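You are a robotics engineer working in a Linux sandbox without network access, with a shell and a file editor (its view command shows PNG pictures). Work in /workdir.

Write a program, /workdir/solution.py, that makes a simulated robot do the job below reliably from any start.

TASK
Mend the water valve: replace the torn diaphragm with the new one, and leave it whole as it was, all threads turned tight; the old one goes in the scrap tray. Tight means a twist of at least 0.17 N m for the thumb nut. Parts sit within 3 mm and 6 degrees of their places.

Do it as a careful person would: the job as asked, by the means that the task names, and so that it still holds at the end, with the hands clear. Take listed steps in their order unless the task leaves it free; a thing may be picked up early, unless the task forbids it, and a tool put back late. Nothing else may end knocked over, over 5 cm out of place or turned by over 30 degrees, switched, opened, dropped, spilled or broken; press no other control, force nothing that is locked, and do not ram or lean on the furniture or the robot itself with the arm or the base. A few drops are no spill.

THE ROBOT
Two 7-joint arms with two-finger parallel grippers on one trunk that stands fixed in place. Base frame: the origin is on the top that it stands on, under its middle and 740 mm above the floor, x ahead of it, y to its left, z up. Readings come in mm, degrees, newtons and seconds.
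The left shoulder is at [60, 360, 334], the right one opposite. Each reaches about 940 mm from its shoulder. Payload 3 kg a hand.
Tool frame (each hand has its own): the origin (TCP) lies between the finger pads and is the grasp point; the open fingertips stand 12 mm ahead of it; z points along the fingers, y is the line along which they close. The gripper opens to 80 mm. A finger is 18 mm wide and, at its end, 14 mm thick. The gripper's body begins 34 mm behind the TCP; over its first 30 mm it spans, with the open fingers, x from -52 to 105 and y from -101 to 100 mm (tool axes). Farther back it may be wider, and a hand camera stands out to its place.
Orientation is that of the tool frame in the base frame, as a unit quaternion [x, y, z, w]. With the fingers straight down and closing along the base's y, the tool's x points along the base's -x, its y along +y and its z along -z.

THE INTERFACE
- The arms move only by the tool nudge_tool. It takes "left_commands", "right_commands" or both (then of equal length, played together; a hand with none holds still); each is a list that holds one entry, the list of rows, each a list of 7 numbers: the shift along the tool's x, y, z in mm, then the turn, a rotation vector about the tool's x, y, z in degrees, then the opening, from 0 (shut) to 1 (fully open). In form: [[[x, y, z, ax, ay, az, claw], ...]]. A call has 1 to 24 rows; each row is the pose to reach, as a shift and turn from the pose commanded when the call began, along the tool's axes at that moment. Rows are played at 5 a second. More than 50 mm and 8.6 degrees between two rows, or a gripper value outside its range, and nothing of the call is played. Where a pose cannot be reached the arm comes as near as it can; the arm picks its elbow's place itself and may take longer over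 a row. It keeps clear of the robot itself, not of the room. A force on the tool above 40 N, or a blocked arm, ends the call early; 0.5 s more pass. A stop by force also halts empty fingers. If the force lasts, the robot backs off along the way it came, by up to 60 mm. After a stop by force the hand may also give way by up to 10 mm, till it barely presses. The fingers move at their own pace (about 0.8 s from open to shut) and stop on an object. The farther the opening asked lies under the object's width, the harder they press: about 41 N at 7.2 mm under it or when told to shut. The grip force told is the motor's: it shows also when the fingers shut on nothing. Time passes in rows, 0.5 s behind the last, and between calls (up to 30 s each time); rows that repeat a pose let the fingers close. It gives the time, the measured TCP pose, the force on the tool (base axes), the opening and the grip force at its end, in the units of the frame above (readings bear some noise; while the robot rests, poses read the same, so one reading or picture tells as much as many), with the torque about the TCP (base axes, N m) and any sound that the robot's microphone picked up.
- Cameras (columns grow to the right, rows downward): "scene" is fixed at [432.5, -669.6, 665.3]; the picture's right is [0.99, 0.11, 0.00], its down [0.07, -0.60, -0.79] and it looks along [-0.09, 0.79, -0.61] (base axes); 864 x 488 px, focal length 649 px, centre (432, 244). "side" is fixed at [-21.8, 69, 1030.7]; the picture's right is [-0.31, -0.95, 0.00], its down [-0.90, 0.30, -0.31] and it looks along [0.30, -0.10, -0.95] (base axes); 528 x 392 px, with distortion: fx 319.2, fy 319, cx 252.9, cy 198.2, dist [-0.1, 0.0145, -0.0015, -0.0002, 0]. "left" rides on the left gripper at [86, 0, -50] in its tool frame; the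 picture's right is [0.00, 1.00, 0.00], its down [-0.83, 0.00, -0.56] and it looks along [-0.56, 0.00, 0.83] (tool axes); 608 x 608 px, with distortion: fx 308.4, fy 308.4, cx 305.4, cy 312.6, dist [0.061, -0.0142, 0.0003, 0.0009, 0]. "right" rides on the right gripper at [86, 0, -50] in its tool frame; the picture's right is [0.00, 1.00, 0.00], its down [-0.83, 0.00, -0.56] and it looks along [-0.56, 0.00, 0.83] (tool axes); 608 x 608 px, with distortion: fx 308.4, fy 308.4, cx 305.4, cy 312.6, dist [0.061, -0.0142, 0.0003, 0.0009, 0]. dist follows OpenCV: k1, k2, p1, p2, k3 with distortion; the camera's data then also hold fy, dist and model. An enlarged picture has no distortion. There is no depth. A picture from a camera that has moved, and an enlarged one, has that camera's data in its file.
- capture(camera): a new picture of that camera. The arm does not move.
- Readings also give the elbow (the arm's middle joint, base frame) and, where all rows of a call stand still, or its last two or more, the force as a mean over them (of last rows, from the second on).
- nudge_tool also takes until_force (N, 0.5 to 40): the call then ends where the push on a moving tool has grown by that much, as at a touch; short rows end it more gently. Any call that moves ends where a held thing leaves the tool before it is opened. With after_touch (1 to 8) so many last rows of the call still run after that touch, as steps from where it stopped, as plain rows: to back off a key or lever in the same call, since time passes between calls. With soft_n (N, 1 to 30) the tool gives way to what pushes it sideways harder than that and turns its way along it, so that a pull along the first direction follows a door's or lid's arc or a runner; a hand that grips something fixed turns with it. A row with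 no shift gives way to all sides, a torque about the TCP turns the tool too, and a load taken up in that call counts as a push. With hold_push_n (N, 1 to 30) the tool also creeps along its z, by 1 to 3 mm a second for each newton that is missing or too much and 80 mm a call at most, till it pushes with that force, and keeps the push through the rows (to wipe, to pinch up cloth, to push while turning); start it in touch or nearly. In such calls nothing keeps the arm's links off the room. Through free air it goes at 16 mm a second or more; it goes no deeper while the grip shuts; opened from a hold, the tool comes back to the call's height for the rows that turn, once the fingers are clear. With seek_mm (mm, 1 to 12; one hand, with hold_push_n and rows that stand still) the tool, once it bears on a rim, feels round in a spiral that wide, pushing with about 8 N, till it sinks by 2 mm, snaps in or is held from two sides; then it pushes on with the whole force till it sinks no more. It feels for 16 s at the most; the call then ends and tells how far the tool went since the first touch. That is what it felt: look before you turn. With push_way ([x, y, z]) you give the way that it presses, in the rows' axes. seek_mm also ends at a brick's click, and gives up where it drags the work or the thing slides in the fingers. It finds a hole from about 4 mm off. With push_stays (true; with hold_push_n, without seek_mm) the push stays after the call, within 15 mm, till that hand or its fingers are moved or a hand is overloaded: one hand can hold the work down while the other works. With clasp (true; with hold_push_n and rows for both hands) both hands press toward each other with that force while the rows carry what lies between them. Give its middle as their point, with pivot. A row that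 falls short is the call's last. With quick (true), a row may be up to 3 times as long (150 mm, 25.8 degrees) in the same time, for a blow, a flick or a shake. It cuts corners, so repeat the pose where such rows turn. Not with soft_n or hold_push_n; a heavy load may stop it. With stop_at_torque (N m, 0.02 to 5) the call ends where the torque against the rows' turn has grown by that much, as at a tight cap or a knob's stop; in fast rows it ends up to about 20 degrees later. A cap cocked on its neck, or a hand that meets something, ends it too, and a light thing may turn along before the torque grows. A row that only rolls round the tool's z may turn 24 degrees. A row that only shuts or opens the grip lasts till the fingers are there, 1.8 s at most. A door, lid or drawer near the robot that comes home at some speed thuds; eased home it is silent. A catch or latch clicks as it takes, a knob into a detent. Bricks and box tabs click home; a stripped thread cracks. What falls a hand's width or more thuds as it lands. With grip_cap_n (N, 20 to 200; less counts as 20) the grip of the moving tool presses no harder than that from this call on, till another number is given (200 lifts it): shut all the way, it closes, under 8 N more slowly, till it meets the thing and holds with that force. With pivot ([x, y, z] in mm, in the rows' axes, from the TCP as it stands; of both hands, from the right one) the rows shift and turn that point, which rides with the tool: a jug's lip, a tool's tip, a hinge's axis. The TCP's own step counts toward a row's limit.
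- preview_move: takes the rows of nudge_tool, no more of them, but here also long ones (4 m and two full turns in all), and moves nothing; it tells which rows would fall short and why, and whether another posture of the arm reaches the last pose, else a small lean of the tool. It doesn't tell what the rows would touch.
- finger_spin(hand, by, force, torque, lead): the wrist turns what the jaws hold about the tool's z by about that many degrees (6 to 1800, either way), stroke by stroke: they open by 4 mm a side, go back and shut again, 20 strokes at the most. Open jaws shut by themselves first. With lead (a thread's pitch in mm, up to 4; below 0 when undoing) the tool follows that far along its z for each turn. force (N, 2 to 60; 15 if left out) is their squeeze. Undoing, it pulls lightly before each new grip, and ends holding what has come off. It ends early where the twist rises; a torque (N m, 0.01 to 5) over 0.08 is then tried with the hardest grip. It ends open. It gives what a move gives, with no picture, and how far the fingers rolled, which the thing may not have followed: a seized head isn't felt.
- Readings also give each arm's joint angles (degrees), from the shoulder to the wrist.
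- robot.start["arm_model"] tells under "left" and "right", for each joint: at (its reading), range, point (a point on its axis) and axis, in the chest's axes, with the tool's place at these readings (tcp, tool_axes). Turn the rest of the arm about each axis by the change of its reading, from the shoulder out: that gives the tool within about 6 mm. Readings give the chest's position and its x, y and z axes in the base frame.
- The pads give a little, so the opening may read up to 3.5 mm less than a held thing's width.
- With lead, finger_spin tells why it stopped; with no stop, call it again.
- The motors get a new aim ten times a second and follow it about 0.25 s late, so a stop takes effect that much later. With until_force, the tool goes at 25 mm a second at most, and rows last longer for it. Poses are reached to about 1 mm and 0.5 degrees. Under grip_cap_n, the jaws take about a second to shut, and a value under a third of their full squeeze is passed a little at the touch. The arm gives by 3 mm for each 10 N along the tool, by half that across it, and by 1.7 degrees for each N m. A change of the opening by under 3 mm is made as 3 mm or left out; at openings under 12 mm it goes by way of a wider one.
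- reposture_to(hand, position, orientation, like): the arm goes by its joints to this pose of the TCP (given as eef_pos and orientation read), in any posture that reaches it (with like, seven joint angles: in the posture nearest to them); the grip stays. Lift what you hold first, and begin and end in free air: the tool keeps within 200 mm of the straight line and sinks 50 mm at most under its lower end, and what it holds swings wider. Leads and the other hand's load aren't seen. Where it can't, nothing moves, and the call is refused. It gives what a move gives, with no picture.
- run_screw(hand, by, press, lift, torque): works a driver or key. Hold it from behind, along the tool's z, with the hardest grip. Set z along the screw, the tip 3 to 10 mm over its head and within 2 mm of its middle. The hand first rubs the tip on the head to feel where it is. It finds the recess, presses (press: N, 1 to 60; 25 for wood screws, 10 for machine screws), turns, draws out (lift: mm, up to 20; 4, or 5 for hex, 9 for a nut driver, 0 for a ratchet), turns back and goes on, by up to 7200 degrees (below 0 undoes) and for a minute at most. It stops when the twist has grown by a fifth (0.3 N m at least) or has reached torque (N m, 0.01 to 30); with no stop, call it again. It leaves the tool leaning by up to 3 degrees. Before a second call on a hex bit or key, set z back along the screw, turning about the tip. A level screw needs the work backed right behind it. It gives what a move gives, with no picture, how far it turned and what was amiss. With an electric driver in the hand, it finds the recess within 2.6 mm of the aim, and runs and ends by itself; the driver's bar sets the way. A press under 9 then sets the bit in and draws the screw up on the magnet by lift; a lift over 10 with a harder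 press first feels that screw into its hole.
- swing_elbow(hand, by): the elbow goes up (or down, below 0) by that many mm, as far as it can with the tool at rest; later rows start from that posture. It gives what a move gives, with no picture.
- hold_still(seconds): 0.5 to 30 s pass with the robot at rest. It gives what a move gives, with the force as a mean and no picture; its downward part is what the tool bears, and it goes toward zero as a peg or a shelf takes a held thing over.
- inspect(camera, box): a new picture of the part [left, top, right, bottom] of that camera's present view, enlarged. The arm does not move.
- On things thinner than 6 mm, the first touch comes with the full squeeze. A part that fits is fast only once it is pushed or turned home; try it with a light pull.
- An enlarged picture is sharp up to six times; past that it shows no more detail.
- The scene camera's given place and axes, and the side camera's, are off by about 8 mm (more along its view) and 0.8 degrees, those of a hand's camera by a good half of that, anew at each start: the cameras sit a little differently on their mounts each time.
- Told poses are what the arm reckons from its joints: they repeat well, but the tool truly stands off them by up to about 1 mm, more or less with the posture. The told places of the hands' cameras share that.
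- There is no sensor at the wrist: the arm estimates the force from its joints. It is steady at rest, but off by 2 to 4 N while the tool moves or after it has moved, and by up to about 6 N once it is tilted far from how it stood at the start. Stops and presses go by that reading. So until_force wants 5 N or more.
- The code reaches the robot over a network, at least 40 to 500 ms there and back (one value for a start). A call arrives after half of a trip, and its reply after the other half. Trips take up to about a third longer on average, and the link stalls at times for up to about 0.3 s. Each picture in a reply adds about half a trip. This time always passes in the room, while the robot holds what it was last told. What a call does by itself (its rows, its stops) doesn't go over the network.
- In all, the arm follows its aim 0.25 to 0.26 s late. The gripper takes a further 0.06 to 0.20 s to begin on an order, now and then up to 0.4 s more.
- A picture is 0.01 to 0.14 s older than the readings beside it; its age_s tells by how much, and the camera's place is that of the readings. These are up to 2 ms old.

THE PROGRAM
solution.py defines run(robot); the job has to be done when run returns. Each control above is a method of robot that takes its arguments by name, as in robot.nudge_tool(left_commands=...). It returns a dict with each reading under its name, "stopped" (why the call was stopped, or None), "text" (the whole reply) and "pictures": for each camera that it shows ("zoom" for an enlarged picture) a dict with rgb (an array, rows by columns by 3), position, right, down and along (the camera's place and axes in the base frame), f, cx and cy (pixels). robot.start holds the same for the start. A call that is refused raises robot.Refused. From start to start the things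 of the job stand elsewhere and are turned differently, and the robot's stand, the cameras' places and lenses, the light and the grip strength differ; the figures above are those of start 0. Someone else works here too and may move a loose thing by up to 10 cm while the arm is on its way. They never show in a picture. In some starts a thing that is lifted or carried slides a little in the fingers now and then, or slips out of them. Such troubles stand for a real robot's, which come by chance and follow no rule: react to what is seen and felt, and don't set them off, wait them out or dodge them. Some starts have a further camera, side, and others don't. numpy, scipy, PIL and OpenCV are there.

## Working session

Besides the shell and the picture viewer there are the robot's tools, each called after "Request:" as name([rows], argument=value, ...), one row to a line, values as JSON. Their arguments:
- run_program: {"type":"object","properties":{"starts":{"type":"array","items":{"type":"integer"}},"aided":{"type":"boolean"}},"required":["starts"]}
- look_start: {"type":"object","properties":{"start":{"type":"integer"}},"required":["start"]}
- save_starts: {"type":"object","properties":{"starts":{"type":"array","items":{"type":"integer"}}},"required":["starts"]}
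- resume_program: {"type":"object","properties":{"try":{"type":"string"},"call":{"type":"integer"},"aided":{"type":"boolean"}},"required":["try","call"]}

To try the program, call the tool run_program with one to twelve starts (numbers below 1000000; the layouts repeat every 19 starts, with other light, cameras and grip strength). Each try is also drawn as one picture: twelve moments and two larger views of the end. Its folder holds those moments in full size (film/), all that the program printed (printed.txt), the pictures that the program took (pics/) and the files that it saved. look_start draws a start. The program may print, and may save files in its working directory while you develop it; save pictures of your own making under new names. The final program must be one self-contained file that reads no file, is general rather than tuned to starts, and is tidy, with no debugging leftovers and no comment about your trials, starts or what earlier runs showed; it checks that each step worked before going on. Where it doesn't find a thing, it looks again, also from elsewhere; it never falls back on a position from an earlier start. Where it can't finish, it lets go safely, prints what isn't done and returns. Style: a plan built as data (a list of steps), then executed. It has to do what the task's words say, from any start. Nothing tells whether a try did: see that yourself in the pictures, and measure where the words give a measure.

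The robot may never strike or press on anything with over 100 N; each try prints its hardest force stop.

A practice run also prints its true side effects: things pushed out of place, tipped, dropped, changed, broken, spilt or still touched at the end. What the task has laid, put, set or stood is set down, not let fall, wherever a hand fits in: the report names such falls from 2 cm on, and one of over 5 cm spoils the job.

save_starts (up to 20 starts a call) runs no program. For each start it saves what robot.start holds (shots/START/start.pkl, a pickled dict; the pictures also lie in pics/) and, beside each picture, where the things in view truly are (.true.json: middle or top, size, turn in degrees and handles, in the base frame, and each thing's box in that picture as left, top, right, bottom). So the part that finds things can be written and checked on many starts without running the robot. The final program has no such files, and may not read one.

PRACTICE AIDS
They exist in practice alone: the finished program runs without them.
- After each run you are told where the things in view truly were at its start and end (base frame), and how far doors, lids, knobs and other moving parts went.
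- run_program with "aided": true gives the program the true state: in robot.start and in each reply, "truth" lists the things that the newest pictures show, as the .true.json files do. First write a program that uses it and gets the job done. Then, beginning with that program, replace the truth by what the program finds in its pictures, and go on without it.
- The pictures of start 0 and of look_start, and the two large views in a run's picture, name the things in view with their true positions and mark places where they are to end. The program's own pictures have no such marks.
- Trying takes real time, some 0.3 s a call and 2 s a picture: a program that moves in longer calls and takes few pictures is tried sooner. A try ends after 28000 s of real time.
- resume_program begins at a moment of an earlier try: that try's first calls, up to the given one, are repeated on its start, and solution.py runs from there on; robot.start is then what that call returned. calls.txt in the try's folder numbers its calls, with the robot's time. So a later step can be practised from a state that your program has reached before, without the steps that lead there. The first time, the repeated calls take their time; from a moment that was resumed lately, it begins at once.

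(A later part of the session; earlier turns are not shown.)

```bash
cd /workdir && cat src/30_vision.py
```

```text
# ---------------------------------------------------------------- seeing

TINTS = {"red": (0, 18, 0.4), "orange": (24, 14, 0.4), "brass": (45, 20, 0.3),
         "blue": (217, 30, 0.25)}  # hue, how far from it, least saturation
DIRECTIONS = 8    # edges are sorted into this many directions
COARSE = 4        # pixels to a cell of a depth map
GOOD = 0.5        # share of a thing's outline that has to be found in a picture

# How far a thing may be from where it is expected: mm along and degrees about its own axes.
STANDING = (20, 20, 0.2, 0.1, 0.1, 10)
SEATED = (3, 3, 1, 0.5, 0.5, 2)
HELD = (2, 2, 2, 3, 3, 4)
UNSURE = (20, 20, 10, 2, 2, 10)
ANYHOW = (5, 5, 5, 15, 15, 15)

# Turns that point z every way, some 20 degrees apart.
ALL_WAYS = [pose(turn=heading * UP) @ pose(turn=(tilt, 0, 0)) for tilt in range(0, 181, 20)
            for heading in np.arange(0, 360, 360 / max(1, round(18 * np.sin(np.radians(tilt)))))]


class View:
    """A picture of a hand camera. The mount is the camera's true pose in its told frame."""

    def __init__(self, picture, mount, white, blockers):
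        self.told = pose(picture["position"])
        axes = np.array([picture["right"], picture["down"], picture["along"]]).T
        self.told[:3, :3] = Rotation.from_matrix(axes).as_matrix()
        self.mount, self.blockers = mount, blockers
        self.focal = np.array([picture["f"], picture.get("fy", picture["f"])])
        self.principal = np.array([picture["cx"], picture["cy"]]) - 0.5
        self.distortion = np.array(picture.get("dist", np.zeros(5)), float)
        image = picture["rgb"] / white
        self.image = cv2.GaussianBlur((image * (115 / image.mean())).astype(np.float32), (0, 0), 0.8)
        self.size = np.array(self.image.shape[1::-1])

    @property
    def pose(self):
        return self.told @ self.mount

    @property
    def eye(self):
        return self.pose[:3, 3]

    def scale(self, point):
        """Pixels to a millimetre at a point."""
        return self.focal[0] / length(point - self.eye)

    def project(self, points):
        """Pixels and depths of points."""
        local = apply(inverse(self.pose), points)
        depth = np.maximum(local[..., 2], 1e-3)
        x, y = np.clip(local[..., 0] / depth, -3, 3), np.clip(local[..., 1] / depth, -3, 3)
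        if self.distortion.any():
            k1, k2, p1, p2, k3 = self.distortion
            r = np.minimum(x * x + y * y, 2.2)
            gain = 1 + r * (k1 + r * (k2 + r * k3)) + 2 * p1 * y + 2 * p2 * x
            x, y = x * gain + p2 * r, y * gain + p1 * r
        return np.stack([x, y], -1) * self.focal + self.principal, depth

    def normals(self, points, tangents):
        along = unit(self.project(points + 0.1 * tangents)[0] - self.project(points)[0])
        return along[:, ::-1] * (-1, 1)

    def depth_map(self, things):
        """Depth of the nearest of these things, or of the hand's own fingers, over the picture."""
        columns, rows = self.size // COARSE
        pixels = (grid(range(rows), range(columns))[:, ::-1] + 0.5) * COARSE
        flat = cv2.undistortPoints(((pixels - self.principal) / self.focal)[None], np.eye(3), self.distortion)
        ways = np.c_[flat.reshape(-1, 2), np.ones(len(pixels))] @ self.pose[:3, :3].T
        depths, directions = np.full(len(ways), np.inf), unit(ways)
        for thing in things:
            near = length(np.cross(directions, thing.centre - self.eye)) < thing.radius
            depths[near] = np.minimum(depths[near], thing.entry(thing.pose, self.eye, ways[near]))
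        return depths.reshape(rows, columns)

    @cached_property
    def gradients(self):
        return [cv2.Sobel(self.image, cv2.CV_32F, dx, 1 - dx) / 8 for dx in (1, 0)]

    @cached_property
    def grain(self):
        """The gradient that noise alone gives."""
        return max(0.35, np.percentile(np.hypot(*map(length, self.gradients))[::3, ::3], 35))

    def tinted(self, tint):
        hue, saturation, _ = cv2.split(cv2.cvtColor(self.image + 4, cv2.COLOR_RGB2HSV))
        if tint == "grey":
            return saturation < 0.3
        middle, width, least = TINTS[tint]
        return (np.abs((hue - middle + 180) % 360 - 180) < width) & (saturation > least)

    def edges(self, tint):
        """Edge pixels that border on a tint, and the direction bin of every pixel."""
        strongest = np.hypot(*self.gradients).argmax(2)[..., None]
        dx, dy = (np.take_along_axis(gradient, strongest, 2)[..., 0] for gradient in self.gradients)
        found = cv2.Canny((dx * 50).astype(np.int16), (dy * 50).astype(np.int16),
                          50 * (0.6 + self.grain), 50 * (1.5 + 2 * self.grain), L2gradient=True) > 0
        return found & self.near_tint(tint), direction_bin(dx, dy)

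    def near_tint(self, tint):
        if tint is None:
            return np.ones(self.image.shape[:2], bool)
        return cv2.dilate(self.tinted(tint).astype(np.uint8), np.ones((7, 7), np.uint8)) > 0


def direction_bin(dx, dy):
    return np.round(np.arctan2(dy, dx) / np.pi * DIRECTIONS).astype(int) % DIRECTIONS


@dataclass
class Sighting:
    pose: np.ndarray
    support: float = 0.0   # share of the edges in view that lie on edges of the picture
    in_view: float = 0.0   # share of the outline that is in view
    evidence: float = 0.0  # grows with the length of the picture's edges that the pose accounts for

    @property
    def merit(self):
        return self.support * min(1.0, 0.4 + 1.5 * self.in_view)

    def __lt__(self, other):
        return self.merit < other.merit


class Finder:
    """Finds one thing in some views, given the other things that may hide it."""

    def __init__(self, thing, views, others):
        self.thing, self.views, self.others = thing, views, others
        self.depths = {view: view.depth_map(others + view.blockers) for view in views}
        self.tints = {view: view.near_tint(thing.tint) for view in views}

    def visible(self, view, points):
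        """Whole pixels of points, and which of them are in the picture and not hidden."""
        pixels, depth = view.project(points)
        inside = ((pixels > 3) & (pixels < view.size - 5)).all(-1)
        x, y = np.moveaxis(np.where(inside[..., None], pixels + 0.5, 0).astype(int), -1, 0)
        front = self.depths[view][y // COARSE, x // COARSE]
        return x, y, inside & (depth * (1 - 6 / view.focal[0]) - 3 < front)

    @cached_property
    def fresh_edges(self):
        """For each view the edges of the thing's tint, by direction, that no other thing accounts for."""
        result = {}
        for view in self.views:
            found, direction = view.edges(self.thing.tint)
            known = np.zeros((DIRECTIONS,) + found.shape, np.uint8)
            for other in self.others:
                points, tangents = other.outline(other.pose, view.eye, max(0.5, 2.5 / view.scale(other.centre)))
                x, y, shown = self.visible(view, points)
                for shift in (-1, 0, 1):
                    bins = (direction_bin(*view.normals(points, tangents).T) + shift) % DIRECTIONS
                    known[bins[shown], y[shown], x[shown]] = 1
            result[view] = np.array([found & (direction == index) & ~cv2.dilate(layer, np.ones((5, 5))).astype(bool)
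                                     for index, layer in enumerate(known)])
        return result

    @cached_property
    def edge_distances(self):
        return {view: np.array([cv2.distanceTransform((~layer).astype(np.uint8), cv2.DIST_L2, 3)
                                for layer in edges | np.roll(edges, 1, 0) | np.roll(edges, -1, 0)])
                for view, edges in self.fresh_edges.items()}

    def likely_centres(self, centres, count):
        """Those centres round which all views show fresh edges in all directions."""
        total, weight = np.zeros(len(centres)), np.full(len(centres), 0.5)
        for view, edges in self.fresh_edges.items():
            x, y, shown = self.visible(view, centres)
            reach = (0.9 * self.thing.radius * view.scale(centres) + 2).astype(int)
            (x0, x1), (y0, y1) = (np.clip([at - reach, at + reach], 0, size) for at, size in zip((x, y), view.size))
            for layer in edges:
                sums = cv2.integral(layer.astype(np.uint8))
                inside = sums[y1, x1] - sums[y0, x1] - sums[y1, x0] + sums[y0, x0]
                total += shown * np.tanh(inside / (0.6 * reach)) / DIRECTIONS
            weight += shown
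        return centres[np.argsort(-total / weight)[:count]]

    def rank(self, centres, turns, step, count):
        """The best distinct poses among all that put the thing's middle at a centre with one of the turns."""
        thing = self.thing
        hits, tries = np.zeros((2, len(turns), len(centres)))
        cells = np.unique(np.round((centres - centres.mean(0))[:, :2] / max(110, thing.radius)), axis=0,
                          return_inverse=True)[1].ravel()
        for cell, (index, turn), view in itertools.product(np.unique(cells), enumerate(turns), self.views):
            members = cells == cell
            middle = centres[members].mean(0)
            points, tangents = thing.outline(pose(middle) @ turn @ pose(-thing.middle), view.eye, thing.radius / 5)
            x, y, shown = self.visible(view, centres[members, None] + (points - middle))
            gaps = self.edge_distances[view][direction_bin(*view.normals(points, tangents).T), y, x]
            hits[index, members] += (shown / (1 + (gaps / max(1.5, 0.7 * step * view.scale(middle))) ** 2)).sum(1)
            tries[index, members] += 0.75 * shown.sum(1) + 0.25 * len(points)
        scores, best = hits / (tries + 1), []
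        rotations = np.array(turns)[:, :3, :3].reshape(-1, 9)
        while len(best) < count and scores.max() > 0:
            index, place = np.unravel_index(scores.argmax(), scores.shape)
            best.append(pose(centres[place]) @ turns[index] @ pose(-thing.middle))
            alike = length(rotations - rotations[index]) < 0.6
            scores[np.ix_(alike, length(centres - centres[place]) < 2.5 * step)] = 0
        return best

    def match(self, view, at, reach):
        """Pairs the outline at a pose with the picture's edges within reach (pixels) of it."""
        scale = view.scale(apply(at, self.thing.middle))
        points, tangents = self.thing.outline(at, view.eye, max(self.thing.radius / 40, 4 / scale))
        x, y, shown = self.visible(view, points)
        points, tangents, tinted = points[shown], tangents[shown], self.tints[view][y[shown], x[shown]]
        if not len(points):
            return points, np.zeros((0, 2)), np.zeros(0), np.zeros(0), len(shown)
        normals, offsets = view.normals(points, tangents), span(reach + 1, 0.5)
        along = normals[:, ::-1] * (1, -1)
        probes = view.project(points)[0][:, None] + offsets[:, None] * normals[:, None]
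        dx, dy = (sum(cv2.remap(gradient, (probes + shift * along[:, None]).astype(np.float32), None, cv2.INTER_CUBIC)
                      for shift in (-1, 1)) / 2 for gradient in view.gradients)
        across, lengthwise = (length(dx * way[:, :1, None] + dy * way[:, 1:, None]) for way in (normals, along))
        before, here, after = across[:, :-2], across[:, 1:-1], across[:, 2:]
        peaks = (here > before) & (here >= after) & (here > 0.5 + 1.3 * view.grain) & (here > 2 * lengthwise[:, 1:-1])
        strength = peaks * here / (here + 2 + 2 * view.grain) * tinted[:, None]
        pick = np.arange(len(points)), (strength * np.exp(-(offsets[1:-1] / reach) ** 2)).argmax(1)
        bend = np.minimum(before[pick] - 2 * here[pick] + after[pick], -1e-6)
        gaps = offsets[1:-1][pick[1]] + np.clip(0.25 * (before[pick] - after[pick]) / bend, -0.5, 0.5)
        return points, normals, gaps, strength[pick], len(shown)

    def fit(self, start, spread, reach, prior=None):
        """Draws a pose onto the edges, from reach (mm) away.

        The spread tells how far (mm, degrees; own axes) the thing may plausibly be from the prior pose.
        """
        prior = start if prior is None else prior
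        at, stiffness = start, np.diag(1 / np.square(np.array(spread, float)))
        for share in (1, 0.7, 0.45, 0.25, 0.12, 0, 0):
            offset = inverse(prior) @ at
            matrix, pull = stiffness.copy(), -stiffness @ np.r_[offset[:3, 3], turn_of(offset)]
            on_edge = shown = total = 0
            for view in self.views:
                scale = view.scale(apply(at, self.thing.middle))
                pixels = max(2.0, 0.4 * scale, share * reach * scale)
                points, normals, gaps, strength, count = self.match(view, at, pixels)
                levers = np.radians(points - at[:3, 3])
                shifts = [0 * points + axis for axis in at[:3, :3].T] + [np.cross(axis, levers) for axis in at[:3, :3].T]
                slopes = ((view.project(points + 0.1 * np.array(shifts))[0] - view.project(points)[0]) * normals).sum(2) * 10
                weights = strength / (1 + (gaps / (0.3 * pixels)) ** 2) ** 2 / (0.3 * pixels) ** 2 / 4
                matrix += slopes * weights @ slopes.T
                pull += slopes @ (weights * gaps)
                on_edge += ((strength > 0) & (np.abs(gaps) < 0.5 * pixels)).sum()
                shown, total = shown + len(points), total + count
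            change = np.linalg.solve(matrix, pull)
            at = at @ pose(change[:3], change[3:])
        support = on_edge / (shown + 3)
        return Sighting(at, support, shown / (total + 1), on_edge * support ** 2)

    def near(self, guess, reach, spread, yaws=(0,), rise=0.0):
        """The best sighting within reach (mm) beside a guess, and within rise above or below it."""
        step = min(reach / 4, self.thing.radius / 12)
        centres = apply(guess, self.thing.middle) + grid(span(reach, step), span(reach, step), span(rise, step))
        if len(centres) > 3000:
            centres = self.likely_centres(centres, 3000)
        turns = [pose(turn=yaw * UP) @ turn_only(guess) for yaw in yaws]
        starts = self.rank(centres, turns, step, 4 if reach < 25 else 10)
        best = max((self.fit(start, spread, 1.5 * step) for start in starts), default=Sighting(guess))
        if step > 2.5:
            best = max(best, self.near(best.pose, step, spread, span(3 * (len(yaws) > 1), 1.5), min(rise, step)))
        return best

    def clearance(self, points):
        """Distances of points from the table and the other things."""
        return np.min([points[:, 2]] + [other.distance(points) for other in self.others], axis=0)

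    def any_way(self, place, reach):
        """The best sighting within reach (mm) of a place on the table, however the part lies there.

        Its round core is found first, and then its turn about the core's axis.
        """
        part, core = self.thing, Finder(self.thing.core, self.views, self.others)
        step = core.thing.radius / 5.5
        centres = place + grid(span(reach, step), span(reach, step), np.arange(7, 115, step))
        clearance = self.clearance(centres)
        centres = core.likely_centres(centres[(clearance > -3) & (clearance < core.thing.radius)], 4000)
        nudges = [pose(turn=turn) for turn in grid(span(8, 8), span(8, 8), [0])]
        sightings = [Sighting(part.pose)]
        for start in core.rank(centres, ALL_WAYS, step, 16):
            around = apply(start, part.middle) + grid(*[span(step, step / 3)] * 3)
            for at in core.rank(around, [turn_only(start) @ nudge for nudge in nudges], step / 2, 1):
                at = core.fit(at, ANYHOW, step).pose
                spins = [turn_only(at) @ pose(turn=yaw * UP) for yaw in part.yaws]
                sightings += [self.fit(spun, ANYHOW, step / 2) for spun in self.rank(apply(at, [part.middle]), spins, step / 2, 1)]
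        return max(sightings, key=lambda seen: seen.evidence * (self.clearance(apply(seen.pose, part.skin)).min() > -5))


def solve_mount(told, seen):
    """The camera's mount and the valve's pose from its told poses and the valve as seen from each; and the misfit."""
    first = told[0] @ seen[0]

    def errors(x):
        mount, at = pose(x[:3], x[3:6]), first @ pose(x[6:9], x[9:])
        offsets = [inverse(at) @ camera @ mount @ valve for camera, valve in zip(told, seen)]
        return np.concatenate([offset[:3, 3] for offset in offsets] + [turn_of(offset) for offset in offsets]
                              + [x[:3] / 30, x[3:6] / 2, [10 * (at[2, 3] - RIM_HEIGHT)]])

    x = least_squares(errors, np.zeros(12), loss="soft_l1", f_scale=0.5).x
    return pose(x[:3], x[3:6]), first @ pose(x[6:9], x[9:]), length(errors(x)[:3 * len(told)]) / len(told) ** 0.5
```

```bash
cd /workdir && cat src/40_arm.py src/50_bench.py
```

```text
# ---------------------------------------------------------------- an arm with its hand and camera

FULL_OPENING = 80.0
PADS_GIVE = 1.2
CRUISE = 345.0        # at this height of the TCP a hand clears all that stands on the table
REACH = (335, 780)    # from the shoulder, seen from above: nearer, the arm folds up
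WRIST = Cylinder(52, -60, 115).skin(25)
JOINT_MARGINS = np.array([10, 10, 10, 5, 10, 8, 32])
WORK_CENTRE = np.array([280.0, 0.0, 0.0])  # of the part of the table that both arms reach


class Arm:
    def __init__(self, robot, name):
        self.robot, self.name = robot, name
        self.load = self.grip = None  # the part in the fingers, and its pose in the tool frame
        self.load_width = 0.0
        self.read(robot.start)
        self.opening = min(self.width, FULL_OPENING)
        model, picture = robot.start["arm_model"][name], robot.start["pictures"][name]
        chest = pose(robot.start["chest position"])
        chest[:3, :3] = np.transpose(robot.start["chest axes"])
        self.axes, self.points = unit(model["axis"] @ chest[:3, :3].T), apply(chest, model["point"])
        self.ranges, self.shoulder = np.array(model["range"]), self.points[0]
        self.first_joints, self.first_pose = self.joints, self.pose
        self.hub = hand_down(WORK_CENTRE + CRUISE * UP, self.easy_yaw(WORK_CENTRE))
        self.mount, self.white = pose(), None
        self.first_view = View(picture, self.mount, 128, [])

    # ------------------------------------------------------------ kinematics

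    def links(self, joints):
        """How each link has moved since the start, at these joint angles."""
        turns = [pose(point, axis * angle) @ pose(-point)
                 for axis, point, angle in zip(self.axes, self.points, joints - self.first_joints)]
        return np.array(list(itertools.accumulate(turns, np.matmul)))

    def tool_at(self, joints):
        return self.links(joints)[-1] @ self.first_pose

    def wrist_at(self, joints):
        """Points on the wrist's housing, which bulges on the side that faces the other arm."""
        inward = -np.sign(self.shoulder[1]) * self.axes[5]
        frame = pose(self.points[5])
        frame[:3, :3] = np.c_[np.cross(self.axes[4], inward), self.axes[4], inward]
        return apply(self.links(joints)[4] @ frame, WRIST)

    def posture(self, tool):
        """The joint angles that reach a tool pose with the elbow up, or None."""
        joints = np.array([0.0, 0, 0, 120, 0, 60, 0])
        upright = np.diag([0, 0, 0.02, 0, 0.01, 0, 0])
        for _ in range(25):
            links = self.links(joints)
            at = links[-1] @ self.first_pose
            axes = np.einsum("nij,nj->ni", links[:, :3, :3], self.axes)
            levers = at[:3, 3] - [apply(link, point) for link, point in zip(links, self.points)]
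            slopes = np.c_[np.radians(np.cross(axes, levers)), 5 * axes].T
            error = np.r_[tool[:3, 3] - at[:3, 3], 5 * turn_of(tool @ inverse(at))]
            change = np.linalg.lstsq(np.vstack([slopes, upright]), np.r_[error, -upright @ joints], rcond=None)[0]
            joints += change * min(1, 40 / (np.abs(change).max() + 1e-9))
            if length(error) < 0.5 and np.abs(change).max() < 1:
                middle = self.ranges[6].mean()
                joints[6] = middle + (joints[6] - middle + 180) % 360 - 180
                room = np.minimum(joints - self.ranges[:, 0], self.ranges[:, 1] - joints)
                return joints if (room > JOINT_MARGINS).all() else None
        return None

    def ease(self, point):
        """How far a point lies inside the ring that the arm works in."""
        distance = length(point[:2] - self.shoulder[:2])
        return min(distance - REACH[0], REACH[1] - distance)

    def easy_yaw(self, point):
        """The hand's yaw over a point that has the wrist in the middle of its range."""
        x, y, _ = point - self.shoulder
        return np.degrees(np.arctan2(y, x)) + np.sign(self.shoulder[1]) * self.ranges[6].mean()

    # ------------------------------------------------------------ the load

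    def take(self, part, width):
        self.load, self.load_width, self.grip = part, self.width, inverse(self.pose) @ part.pose
        if part.soft:
            part.squash = inverse(self.grip) @ np.diag([1, (self.width + PADS_GIVE) / width, 1, 1]) @ self.grip

    def release(self):
        if self.load:
            self.load.squash, self.load = pose(), None

    # ------------------------------------------------------------ moving

    def read(self, reply):
        self.pose = pose(reply[self.name + "_eef_pos"])
        self.pose[:3, :3] = Rotation.from_quat(reply[self.name + "_orientation"]).as_matrix()
        self.joints, self.width = np.array(reply[self.name + "_joint angles"]), reply[self.name + "_width"]
        if self.load:
            self.load.pose = self.pose @ self.grip
            if self.width < self.load_width - 5:
                part = self.load
                part.sure = False
                self.release()
                raise Setback(f"the {part.name} slipped out of the fingers")
        return reply["stopped"]

    def play(self, rows, **options):
        """Plays rows of shift and turn, and tells why they were stopped, if they were."""
        rows = [[*map(float, row), self.opening / FULL_OPENING] for row in rows]
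        return self.read(self.robot.nudge_tool(**{self.name + "_commands": [rows]}, **options))

    def rows_to(self, path):
        rows, last = [], np.zeros(3)
        for step in inverse(self.pose) @ np.array(path):
            turn = turn_of(step)
            last = min(turn, turn - 360 * unit(turn), key=lambda same: length(same - last))
            rows.append(np.r_[step[:3, 3], last])
        return rows

    def can_follow(self, path):
        rows = [[*map(float, row), 1.0] for row in self.rows_to(path[::-1 - len(path) // 24][::-1])]
        return "every row is in reach" in self.robot.preview_move(**{self.name + "_commands": [rows]})["text"]

    def follow(self, waypoints, pace):
        """Goes through free air; the pace is in mm a row."""
        while waypoints:
            path = [step for start, goal in zip([self.pose] + waypoints, waypoints)
                    for step in between(start, goal, pace)]
            if self.play(self.rows_to(path[:24])):
                raise Setback(f"the {self.name} arm was stopped on its way")
            waypoints = path[24:]

    def settle(self, goal, pace=10):
        """Goes straight to a pose and trims what is left."""
        for _ in range(4):
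            error = inverse(self.pose) @ goal
            if length(error[:3, 3]) < 0.35 and length(turn_of(error)) < 0.5:
                break
            self.follow([goal], pace)

    def feel(self, goal, force=6):
        """Goes slowly toward a pose, and tells whether it met something."""
        pace = max(2.5, length(goal[:3, 3] - self.pose[:3, 3]) / 23)
        return bool(self.play(self.rows_to(between(self.pose, goal, pace)), until_force=force))

    def press(self, way, seek):
        """Presses lightly along a way; the tool gives way sideways, or feels round as wide as seek (mm)."""
        options = {"seek_mm": seek + 1} if seek else {"soft_n": 2}
        self.play(np.zeros((10, 6)), hold_push_n=8, push_way=(way @ self.pose[:3, :3]).tolist(), **options)

    def open_to(self, opening, gently=False):
        """Sets the fingers, and from now on how hard they may squeeze."""
        self.opening = min(opening, FULL_OPENING)
        self.play(np.zeros((1, 6)), grip_cap_n=20 if gently else 200)

    def roll(self, angle, opening, sink=0.0):
        """Sets the fingers, then rolls round the tool's axis while sinking along it."""
        self.opening = opening
        return self.play(np.outer(steps(0, 1, 23.5 / max(abs(angle), 1)), [0, 0, sink, 0, 0, angle]))

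    @property
    def wound(self):
        """How far the tool is rolled from the middle of the wrist's range."""
        return np.sign(self.axes[6] @ self.first_pose[:3, 2]) * (self.joints[6] - self.ranges[6].mean())

    def wind(self, angle, opening):
        if self.roll(angle - self.wound, opening):
            raise Setback(f"the {self.name} wrist was stopped")

    def meets_twist(self, torque):
        """Grips what is between the fingers, turns it a little, and tells whether it withstood a torque."""
        reason = self.read(self.robot.finger_spin(hand=self.name, by=60, force=40, torque=torque, lead=PITCH))
        self.opening = self.width
        return "rose to the torque" in (reason or "")

    def swing_to(self, tool):
        """Rises clear of everything, then goes by the joints and ends with the elbow up."""
        if self.pose[2, 3] < CRUISE - 5:
            self.follow([raised(self.pose, CRUISE - self.pose[2, 3])], 40)
        self.read(self.robot.reposture_to(hand=self.name, position=tool[:3, 3].tolist(),
                                          orientation=Rotation.from_matrix(tool[:3, :3]).as_quat().tolist(),
                                          like=self.posture(tool).tolist()))

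    def rest(self):
        side = np.sign(self.shoulder[1])
        self.swing_to(hand_down((self.shoulder[0] + 250, self.shoulder[1] + side * 170, CRUISE), -side * 90))

    # ------------------------------------------------------------ the camera

    def view(self, centre=None, radius=None):
        """A new picture: the whole view, or enlarged round a point."""
        if centre is None or self.white is None:
            picture = self.robot.capture(camera=self.name)["pictures"][self.name]
            if self.white is None:
                table = picture["rgb"][:len(picture["rgb"]) // 4]
                self.white = np.median(table.reshape(-1, 3), axis=0)
        if centre is not None:
            point, size = apply(self.first_pose @ inverse(self.pose), centre), self.first_view.size
            half = int(np.clip(1.1 * radius * self.first_view.scale(point), size.min() / 12, size.min() / 2))
            middle = np.clip(self.first_view.project(point)[0].astype(int), half, size - half)
            box = np.r_[middle - half, middle + half].tolist()
            picture = self.robot.inspect(camera=self.name, box=box)["pictures"]["zoom"]
        return View(picture, self.mount, self.white, [Thing("hand", fingers(self.width) + [HAND_BODY], pose=self.pose)])


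# ---------------------------------------------------------------- what is where, and getting about

SLACK = 11   # the fingers open by this much more than a part is wide


class Bench:
    """The things and the arms. One arm works at a time while the other rests aside."""

    def __init__(self, robot):
        self.arms = {name: Arm(robot, name) for name in ("left", "right")}
        self.arm = None
        self.mast, self.trunk = mast(), robot_body([arm.shoulder for arm in self.arms.values()])
        self.body, self.frame, self.tray = valve_body(), valve_frame(), scrap_tray()
        self.parts = [valve_cover(), thumb_nut("first nut", -STUD_Y), thumb_nut("second nut", STUD_Y), push_plate(),
                      diaphragm("torn diaphragm", "grey", True), diaphragm("new diaphragm", "red", False)]
        self.things = [self.body, self.frame, leaflet(), self.tray] + self.parts
        self.taken = []         # spots where something was felt that should not be there
        self.disturbed = False  # a mishap may have shifted the parts in the open valve

    def others(self, *left_out):
        return [thing for thing in self.things if thing.sure and thing not in left_out]

    @property
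    def valve(self):
        return Group([self.body] + [part for part in self.parts if part.seated])

    # ------------------------------------------------------------ moving

    def use(self, arm):
        """Hands the work to an arm, or brings its elbow back if that has strayed."""
        if self.arm not in (None, arm):
            self.withdraw()
        if self.arm is None or abs(arm.joints[2]) > 35:
            self.arm = arm
            arm.swing_to(arm.hub)

    def withdraw(self):
        if self.arm:
            self.travel(self.arm.hub)
            self.arm.rest()
            self.arm = None

    def best_arm(self, *points):
        """The arm that reaches all the points most easily, or else the first of them."""
        def merit(arm):
            ease = min(arm.ease(point) for point in points)
            return (ease > 0, min(ease, 60) if ease > 0 else arm.ease(points[0]), arm is self.arm)
        return max(self.arms.values(), key=merit)

    def has_room(self, tool, width, part, margin):
        """Whether the arm reaches a pose, and the hand can come down on it from above."""
        tips, palm, others = apply(tool, finger_points(width)), apply(tool, PALM), self.others(part)
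        if (tips[:, 2].min() < 1.5 or palm[:, 2].min() < 5 or self.trunk.distance(palm).min() < margin
                or headroom(tips, others, 1.5) < 0 or headroom(palm, others, margin) < 0):
            return False
        joints = self.arm.posture(tool)
        if joints is None:
            return False
        wrist = self.arm.wrist_at(joints)
        return min(wrist[:, 2].min() - 15, headroom(wrist, others, 15), self.mast.distance(wrist).min() - 20) > 0

    def route(self, goal):
        """Waypoints up, across and down to a pose, no higher than need be; None if the robot is in the way."""
        arm, last = self.arm, self.arm.posture(goal)
        if last is None:
            return None
        hub = arm.posture(hand_down(WORK_CENTRE + 130 * UP))
        hand = np.vstack([PALM, finger_points(round(arm.width))] + ([apply(arm.grip, arm.load.skin)] if arm.load else []))
        for vias in ([], [np.r_[hub[:6], arm.joints[6]], np.r_[hub[:6], last[6]]]):
            corners, track = [arm.joints] + vias + [last], [arm.pose]
            for start, end in zip(corners, corners[1:]):
                track += [arm.tool_at(start + share * (end - start))
                          for share in steps(0, 1, 7 / (np.abs(end - start).max() + 1))[1:]]
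            track[-1] = goal
            samples = [step for start, end in zip(track, track[1:]) for step in between(start, end, 20)]
            height = max(arm.pose[2, 3], goal[2, 3])
            for step in samples:
                points = apply(step, hand)
                height = max(height, step[2, 3] - min(headroom(points, self.others(arm.load), 10), points[:, 2].min() - 10))
            track, samples = ([raised(step, height - step[2, 3]) for step in poses] for poses in (track, samples))
            if all(self.trunk.distance(apply(step, PALM)).min() > 4 for step in samples):
                return track + [goal]
        return None

    def travel(self, goal, beyond=()):
        """Goes to a pose if the arm can get there, and on through the poses beyond. Tells whether it went."""
        route = self.route(goal)
        if route is None or not self.arm.can_follow(route + list(beyond)):
            return False
        self.arm.follow(route, 20 if self.arm.load else 40)
        return True

    # ------------------------------------------------------------ looking

    def finder(self, thing, views):
        return Finder(thing, views, self.others(*thing.members) + [self.trunk])

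    def find(self, thing, views, reach, spread, least=GOOD, **search):
        """Looks for a thing round its believed pose, and notes where it is. Tells whether it was seen."""
        return self.note(thing, self.finder(thing, views).near(thing.pose, reach, spread, **search), least)

    def note(self, thing, sighting, least):
        if sighting.merit < least:
            return False
        for member, offset in thing.members.items():
            member.pose, member.sure = sighting.pose @ offset, True
        if thing is self.arm.load:
            self.arm.grip = inverse(self.arm.pose) @ thing.pose
        return True

    def close_view(self, thing):
        return self.arm.view(apply(thing.pose, thing.middle), min(thing.radius, 90 if thing.tint else 65) + 10)

    def look(self, thing):
        """Takes a close look at a thing that should be where it is believed to be."""
        views = [self.close_view(thing)]
        if thing is self.arm.load:
            yaws = span(6 * thing.keyed, 6)
            return (self.find(thing, views, 5, HELD, 0.65, rise=5, yaws=yaws)
                    or self.find(thing, views, 10, ANYHOW, rise=10, yaws=yaws))
        if isinstance(thing, Group) or thing in self.valve.members:
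            return self.find(thing, views, 5, SEATED, rise=2)
        if thing.standing:
            thing.pose = pose(thing.pose[:3, 3] * (1, 1, 0), yaw_of(thing.pose) * UP)
            return self.find(thing, views, max(9, thing.radius / 4), STANDING)
        return self.find(thing, views, 6, ANYHOW, rise=4)

    def lookouts(self, place, height, yaws):
        """Stops over a place at each of the yaws, or as near to it as the hand has room."""
        for yaw in yaws:
            for position in np.linspace(place + height * UP, self.arm.hub[:3, 3], 6):
                lookout = hand_down(position, yaw)
                if self.has_room(lookout, FULL_OPENING, self.arm.load, 15) and self.travel(lookout):
                    yield lookout
                    break

    def scan(self, thing, point, reach, height):
        """The best sighting of a thing within reach of a point, from three sides."""
        place = point * (1, 1, 0)
        if not self.arm.load:
            self.use(self.best_arm(place))
        yaws = self.arm.easy_yaw(place) + np.copysign(100, self.arm.wound) * span(1, 1)
        finder = self.finder(thing, [self.arm.view(point, reach + thing.radius) for _ in self.lookouts(place, height, yaws)])
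        upright = finder.near(pose(place), reach, STANDING, thing.yaws)
        if upright.merit > 0.75 or thing not in self.parts:
            return upright
        return max(upright, finder.any_way(place, reach), key=lambda sighting: sighting.evidence)

    def search(self, thing):
        """Finds a thing that is not where it was: round that place first, then all over the table."""
        last, centre = thing.pose, thing.centre * (1, 1, 0) + 20 * UP
        places = WORK_CENTRE + grid((-150, 50, 250), span(400, 200), [20])
        for place in [centre] + sorted(places, key=lambda place: length(place - centre)):
            sighting = self.scan(thing, place, 130, 200)
            if 0.3 < sighting.merit < 0.75:
                sighting = self.scan(thing, apply(sighting.pose, thing.middle), 25, 140)
            if self.note(thing, sighting, 0.55):
                if thing.pose[:3, 1] @ last[:3, 1] < 0:
                    thing.pose = thing.pose @ pose(turn=180 * UP)
                return
        raise Failure(f"the {thing.name} was not found")
```

```bash
cd /workdir && cat src/60_job.py
```

```text
# ---------------------------------------------------------------- the steps of the job

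STROKE = 258.0                  # degrees that the wrist turns a nut at a time
FEED = PITCH * STROKE / 360     # how far the nut travels in a stroke
TIGHT = 0.3                     # N m that a nut is tried with, well over the 0.17 that it must have
DROP = 50                       # from this height a part is lowered by feel


class Job(Bench):
    def clear_hands(self):
        for arm in self.arms.values():
            arm.rest()

    # ------------------------------------------------------------ getting to know the scene

    def find_valve(self):
        self.use(self.best_arm(WORK_CENTRE))
        self.body.pose, self.frame.pose = pose(WORK_CENTRE + RIM_HEIGHT * UP), pose(WORK_CENTRE)
        for part in self.parts:
            part.pose = self.body.pose @ pose(part.seat)
        for _ in self.lookouts(WORK_CENTRE, CRUISE, (0, -20, 45, 110, 180, -110)):
            whole = Group([*self.valve.members, self.frame])
            if self.find(whole, [self.arm.view()], 260, UNSURE, yaws=span(85, 10)):
                return
        raise Failure("the valve was not found")

    def calibrate(self, arm):
        """Finds how a hand's camera sits on its mount, from views of the valve from all round."""
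        self.use(arm)
        centre = self.body.pose[:3, 3] * (1, 1, 0)
        centre += max(0, 15 - arm.ease(centre)) * unit((centre - arm.shoulder) * (1, 1, 0))
        views, seen = [], []
        self.travel(hand_down(centre + 130 * UP, arm.easy_yaw(centre)))
        for angle in span(130, 65):
            arm.wind(angle, FULL_OPENING)
            view = self.close_view(self.valve)
            if self.find(self.valve, [view], 20 if len(views) < 3 else 6, UNSURE, rise=10):
                views.append(view)
                seen.append(inverse(view.pose) @ self.body.pose)
                arm.mount, at, misfit = solve_mount([view.told for view in views], seen)
                self.note(self.valve, Sighting(at), 0)
        if len(views) < 4 or misfit > 1.0:
            raise Setback(f"the views of the {arm.name} camera do not agree")
        self.frame.pose = pose(at[:3, 3] * (1, 1, 0), yaw_of(at) * UP)
        arm.wind(0, FULL_OPENING)

    def survey(self, *things):
        views = []
        for _ in self.lookouts(WORK_CENTRE - (60, 0, 0), CRUISE, (20, -10, 60, 110, 180, -110)):
            views.append(self.arm.view())
            for thing in things:
                if len(views) > 1 and not thing.sure:
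                    thing.pose = pose(WORK_CENTRE + (1.5 * thing.radius, 0, 0))
                    self.find(thing, views[-3:], 420, STANDING, least=0.6, yaws=thing.yaws)
            if all(thing.sure for thing in things):
                break
        for thing in things:
            self.locate(thing)

    def locate(self, thing):
        if not thing.sure:
            self.search(thing)
            if thing in self.parts:
                thing.seated = self.in_place(thing, thing.thread)

    def offset(self, part):
        """The part's pose as seen from its place in the whole valve."""
        return inverse(self.body.pose @ pose(part.seat)) @ part.pose

    def in_place(self, part, play=0.0):
        """Whether a part is in its place, or at most the play above it."""
        offset = self.offset(part)
        return (length(offset[:2, 3]) < 2.5 and -2.5 < offset[2, 3] < play + 2.5 and tilt_of(offset) < 4
                and (not part.keyed or abs(yaw_of(offset)) < 4))

    def check(self, part):
        """Looks at a part that should be at hand, and finds it if it is not."""
        if part.seated:
            self.look(self.valve)
        part.sure = self.look(part)
        part.seated = part.sure and self.in_place(part, part.thread)
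        self.locate(part)

    # ------------------------------------------------------------ picking up and setting down

    def awkwardness(self, tool):
        """Small for a hand that is square to the valve, so that it sees both studs, and has its wrist at ease."""
        easy = hand_down(tool[:3, 3], self.arm.easy_yaw(tool[:3, 3]))
        return 3 * abs(tool[:3, 0] @ self.body.pose[:3, 1]) - tool[:3, 0] @ easy[:3, 0] / 2

    def approach(self, part, choices):
        """Goes to the hover pose of the first choice (hover, tool, width) that has room, and gives that choice."""
        for margin, (hover, tool, width) in itertools.product((12, 5), choices):
            opening = min(width + SLACK, FULL_OPENING)
            if (self.has_room(tool, opening, part, margin) and self.has_room(hover, opening, self.arm.load, margin)
                    and self.travel(hover, [tool])):
                return hover, tool, width
        return None

    def ways_to_grip(self, part):
        """Choices for the approach to a part, those along its axis first."""
        ranked, holds = [], list(part.holds())
        for spin in range(0, 360, 15):
            turn = pose(turn=spin * UP)
            upright = (self.body.pose if part.keyed else part.pose) @ turn @ holds[0][1]
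            if not part.keyed or self.arm.posture(upright) is not None:
                cost = self.awkwardness(upright)
                ranked += [(lean + cost, part.pose @ turn @ tool, width) for lean, tool, width in holds]
        ranked.sort(key=lambda choice: choice[0])
        return [(tool @ pose(-40 * UP), tool, width) for _, tool, width in ranked if tool[2, 2] < -0.5]

    def enclose(self, part, goal=None):
        """Brings the open fingers round a part, and gives its width between them."""
        self.use(self.best_arm(part.centre, part.centre if goal is None else goal))
        choice = self.approach(part, self.ways_to_grip(part))
        if choice is None:
            raise Failure(f"there is no room to grip the {part.name}")
        hold, width = inverse(part.pose) @ choice[1], choice[2]
        if part.seated:
            self.look(self.valve)
        if not self.look(part):
            part.sure = part.seated = False
            raise Setback(f"the {part.name} is not where it was")
        self.arm.open_to(width + SLACK)
        self.arm.follow([part.pose @ hold @ pose(-30 * UP)], 10)
        if self.arm.feel(part.pose @ hold, force=10):
            self.back_off()
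            raise Setback(f"the fingers met something on their way to the {part.name}")
        self.arm.settle(part.pose @ hold)
        return width

    def grip(self, part, width):
        self.arm.open_to(0)
        if not width - 5.5 < self.arm.width < width + 2:
            self.arm.open_to(width + SLACK)
            self.back_off()
            raise Setback(f"the fingers missed the {part.name}")
        self.arm.take(part, width)
        part.seated = False

    def pick(self, part, goal=None):
        if self.arm.load not in (None, part):
            self.set_aside(self.arm.load)
        self.locate(part)
        if part.thread:
            self.unscrew(part)
        if self.arm.load is None:
            lift = part.lead_in + 4 if part.seated else 12
            self.grip(part, self.enclose(part, goal))
            low = self.arm.pose
            if self.arm.feel(raised(low, lift), force=15):
                self.arm.feel(low)
                self.let_go()
                self.check(part)
                raise Setback(f"the {part.name} was caught")

    def back_off(self):
        self.arm.follow([self.arm.pose @ pose(-40 * UP)], 15)

    def let_go(self):
        self.arm.release()
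        self.arm.open_to(self.arm.width + SLACK)
        self.back_off()

    def free_fingers(self):
        """Lowers whatever the shut fingers may still hold onto what is below, and lets it go."""
        arm = self.arm
        if arm and arm.opening == 0:
            arm.release()
            arm.open_to(0)
            if arm.width > 2:
                arm.feel(raised(arm.pose, min(0, 16 - arm.pose[2, 3])))
            self.let_go()

    def free_spots(self, part, goal):
        """Poses on the bare table with room for the part and for fingers round it, the nearest first."""
        turn = pose(turn=yaw_of(self.body.pose) * UP)
        spots = WORK_CENTRE + grid(span(200, 12), span(400, 12), [0])
        footprint = apply(turn, part.skin[::len(part.skin) // 60]) * (1, 1, 0) + 2 * UP
        for thing in self.others(part) + self.taken + [self.trunk]:
            spots = spots[thing.distance(spots[:, None] + footprint).min(1) > (32 if thing in self.parts else 18)]
        arms = [self.arm, self.best_arm(goal)]
        spots = [spot for spot in spots if all(arm.ease(spot) > 15 for arm in arms)]
        spots = [moved(turn, spot) for spot in sorted(spots, key=lambda spot: length(spot - part.centre))[:400:5]]
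        height, width = part.hold
        return [spot for spot in spots
                if any(self.has_room(spot @ hand_down(height * UP, yaw), width + SLACK, part, 20) for yaw in (0, 180, 135, -135))]

    def ways_down(self, part, spots):
        """Choices for setting the held part down on one of the spots, as upright as the hand allows."""
        hold = inverse(self.arm.grip)
        hand = apply(hold, np.vstack([PALM + 4 * UP, finger_points(round(self.arm.width) + SLACK)]))
        for tilt in range(0, 180, 3):
            at = pose(turn=tilt * unit(np.cross(UP, hold[:3, 2])))
            at = raised(at, -apply(at, part.skin)[:, 2].min())
            if apply(at, hand)[:, 2].min() > 2.5:
                break
        tools = [tool for spot in spots
                 for tool in sorted((spot @ pose(turn=yaw * UP) @ at @ hold for yaw in part.free_yaws), key=self.awkwardness)]
        return [(raised(tool, DROP), tool, round(self.arm.width)) for tool in tools]

    def set_down(self, part, tool):
        """Lowers the held part by feel to where the tool has this pose, and lets it go."""
        self.arm.feel(raised(tool, -8))
        if self.arm.pose[2, 3] > tool[2, 3] + 10:
            self.taken.append(Thing("taken spot", [Cylinder(25, 0, 10)], pose=pose(part.centre * (1, 1, 0))))
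            self.arm.follow([raised(tool, DROP)], 15)
            raise Setback(f"something lies where the {part.name} was to go")
        self.let_go()
        self.check(part)

    def set_aside(self, part, goal=None):
        self.pick(part)
        self.look(part)
        spots = self.free_spots(part, self.body.centre if goal is None else goal)
        choice = self.approach(part, self.ways_down(part, spots))
        if choice is None:
            raise Failure(f"there is no free place for the {part.name}")
        self.set_down(part, choice[1])
        if not part.standing:
            raise Setback(f"the {part.name} does not stand upright yet")

    def scrap(self, part):
        tray = self.tray
        self.locate(tray)
        self.pick(part, tray.centre)
        self.look(part)
        choice = self.approach(part, self.ways_down(part, [raised(tray.pose, TRAY_FLOOR)]))
        if choice is None:
            self.set_aside(part, tray.centre)
            raise Setback(f"the {part.name} has to be gripped anew")
        expected = tray.centre
        tray.sure = self.look(tray)
        if not tray.sure:
            raise Setback(f"the {tray.name} is not where it was")
        tool = moved(choice[1], tray.centre - expected)
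        self.arm.follow([raised(tool, DROP - 10)], 10)
        self.set_down(part, tool)
        if not self.in_tray(part):
            raise Setback(f"the {part.name} is not in the {tray.name}")

    def in_tray(self, part):
        return (np.abs(apply(inverse(self.tray.pose), part.centre)) < (35, 25, 25)).all()

    # ------------------------------------------------------------ fitting parts

    def line_up(self, part, mate):
        """Brings the held part to just over its place, as the pictures show both."""
        for _ in range(3):
            self.look(self.valve)
            self.look(part)
            if mate and not (self.look(mate) and self.in_place(mate)):
                print("MATE", mate.name)
            shift = apply(self.offset(mate), 2 * mate.middle) * (1, 1, 0) if mate else np.zeros(3)
            spin = 0 if part.keyed else yaw_of(self.offset(part))
            goal = self.body.pose @ pose(part.seat + shift + (part.lead_in + 3) * UP, spin * UP)
            miss = length(goal[:3, 3] - part.pose[:3, 3])
            self.arm.settle(goal @ inverse(self.arm.grip))
            if miss < 1.2:
                break

    def lower_home(self, part, mate):
        """Lowers the held part into its place, feeling round if it does not go. Tells whether it went."""
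        arm = self.arm
        for attempt in range(4):
            self.line_up(part, mate)
            over, down = arm.pose, -self.body.pose[:3, 2]
            arm.feel(moved(over, (part.lead_in + 6 - part.thread) * down))
            if self.offset(part)[2, 3] > part.thread + 1.5:
                arm.press(down, seek=attempt)
            if self.offset(part)[2, 3] < part.thread + 1.5:
                return True
            arm.follow([over], 5)
        return False

    def review(self, part, *under):
        """Looks at the uppermost part in the open valve, on which something may have fallen."""
        self.use(self.best_arm(self.body.centre))
        self.travel(hand_down(self.body.pose[:3, 3] + 80 * UP, self.arm.easy_yaw(self.body.centre)))
        self.check(part)
        if not part.seated:
            self.fit(part, *under)
        self.disturbed = False

    def fit(self, part, *under):
        """Puts a part in its place, on the parts that must lie under it (the uppermost first)."""
        if self.arm.load is not part:
            self.locate(part)
            if part.seated:
                return
            if not part.standing:
                self.set_aside(part)
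            if under and self.disturbed:
                self.review(*under)
        self.pick(part, self.body.centre)
        arm = self.arm
        tools = sorted((self.body.pose @ pose(part.seat, yaw * UP) @ inverse(arm.grip) for yaw in part.free_yaws),
                       key=self.awkwardness)
        choices = [(raised(tool, part.lead_in + 13), tool, round(arm.width)) for tool in tools if tilt_of(tool) > 148]
        if not (self.approach(part, choices) and self.lower_home(part, under[0] if under else None)):
            self.set_aside(part)
            raise Setback(f"the {part.name} has to be gripped anew")
        self.let_go()
        part.seated = True
        self.check(part)
        if not part.seated:
            raise Setback(f"the {part.name} does not sit in its place")

    # ------------------------------------------------------------ the thumb nuts

    def turn_nut(self, nut, way, travel):
        """Turns a nut down (way 1) or up (way -1) stroke by stroke, and ends with the fingers open round it.

        Going down, the fingers squeeze so gently that they slide round the nut once it is home.
        """
        arm, width = self.arm, nut.hold[1]
        arm.open_to(width + SLACK, gently=way > 0)
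        for _ in range(int(max(travel, 0) / FEED + 1.7)):
            sink = min(way * FEED, max(0, self.offset(nut)[2, 3]))
            arm.wind(-way * STROKE / 2, width + SLACK)
            if way > 0:
                arm.open_to(width - 9, gently=True)
            if arm.roll(way * STROKE, width - 9, sink):
                break
            nut.pose = nut.pose @ pose(-sink * UP)
        arm.open_to(width + SLACK)

    def unscrew(self, nut):
        self.locate(nut)
        if not nut.seated:
            return
        width = self.enclose(nut)
        arm = self.arm
        self.turn_nut(nut, -1, nut.thread - self.offset(nut)[2, 3])
        self.grip(nut, width)
        low = arm.pose
        stuck = arm.feel(raised(low, 5), force=8)
        self.look(self.valve)
        self.look(nut)
        if stuck or self.offset(nut)[2, 3] < nut.thread + 2.5:
            arm.feel(low)
            self.let_go()
            nut.seated = True
            raise Setback(f"the {nut.name} is still on its thread")

    def tighten(self, nut):
        self.locate(nut)
        if not nut.seated:
            self.fit(nut)
        self.enclose(nut)
        self.turn_nut(nut, 1, self.offset(nut)[2, 3])
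        self.arm.wind(0, self.arm.opening)
        tight = self.arm.meets_twist(TIGHT)
        self.back_off()
        self.check(nut)
        if not (tight and self.in_place(nut)):
            raise Setback(f"the {nut.name} is not tight yet")

    # ------------------------------------------------------------ the last look

    def check_scrap(self, part):
        self.use(self.best_arm(self.tray.centre))
        place = self.tray.centre * (1, 1, 0)
        next(self.lookouts(place, 120, self.arm.easy_yaw(place) + span(90, 45)), None)
        self.tray.sure = self.look(self.tray)
        self.check(part)
        self.locate(self.tray)
        if not self.in_tray(part):
            self.scrap(part)


PLAN = [
    (Job.clear_hands,),
    (Job.find_valve,),
    (Job.calibrate, "left"),
    (Job.calibrate, "right"),
    (Job.survey, "leaflet", "scrap tray", "new diaphragm"),
    (Job.unscrew, "first nut"),
    (Job.set_aside, "first nut"),
    (Job.unscrew, "second nut"),
    (Job.set_aside, "second nut"),
    (Job.set_aside, "cover"),
    (Job.set_aside, "push plate"),
    (Job.scrap, "torn diaphragm"),
    (Job.fit, "new diaphragm"),
    (Job.fit, "push plate", "new diaphragm"),
    (Job.fit, "cover", "push plate", "new diaphragm"),
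    (Job.fit, "first nut"),
    (Job.tighten, "first nut"),
    (Job.fit, "second nut"),
    (Job.tighten, "second nut"),
    (Job.tighten, "first nut"),
    (Job.check_scrap, "torn diaphragm"),
    (Job.withdraw,),
]
ATTEMPTS = 10


def describe(step):
    return " ".join([step[0].__name__.replace("_", " "), *step[1:2]])


def take_step(job, step):
    named = {item.name: item for item in [*job.things, *job.arms.values()]}
    for _ in range(ATTEMPTS):
        try:
            if job.arm and not job.arm.load:
                job.free_fingers()
            return step[0](job, *(named[name] for name in step[1:]))
        except Setback as setback:
            print(f"{describe(step)}: {setback}")
            job.disturbed = True
    raise Failure("too many setbacks")


def give_up(job, robot):
    """Sets down what is held and takes the hands away, as far as that can be done."""
    load = job.arm and job.arm.load
    for step in ([(Job.set_aside, load.name)] if load else []) + [(Job.free_fingers,), (Job.withdraw,)]:
        try:
            take_step(job, step)
        except (Failure, robot.Refused) as failure:
            print(f"{describe(step)}: {failure}")


def run(robot):
    job = Job(robot)
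    for index, step in enumerate(PLAN):
        try:
            take_step(job, step)
        except (Failure, robot.Refused) as failure:
            print(f"Stopped: {failure}. Not done: {'; '.join(map(describe, PLAN[index:]))}.")
            give_up(job, robot)
            return
    print("The valve is mended.")
```

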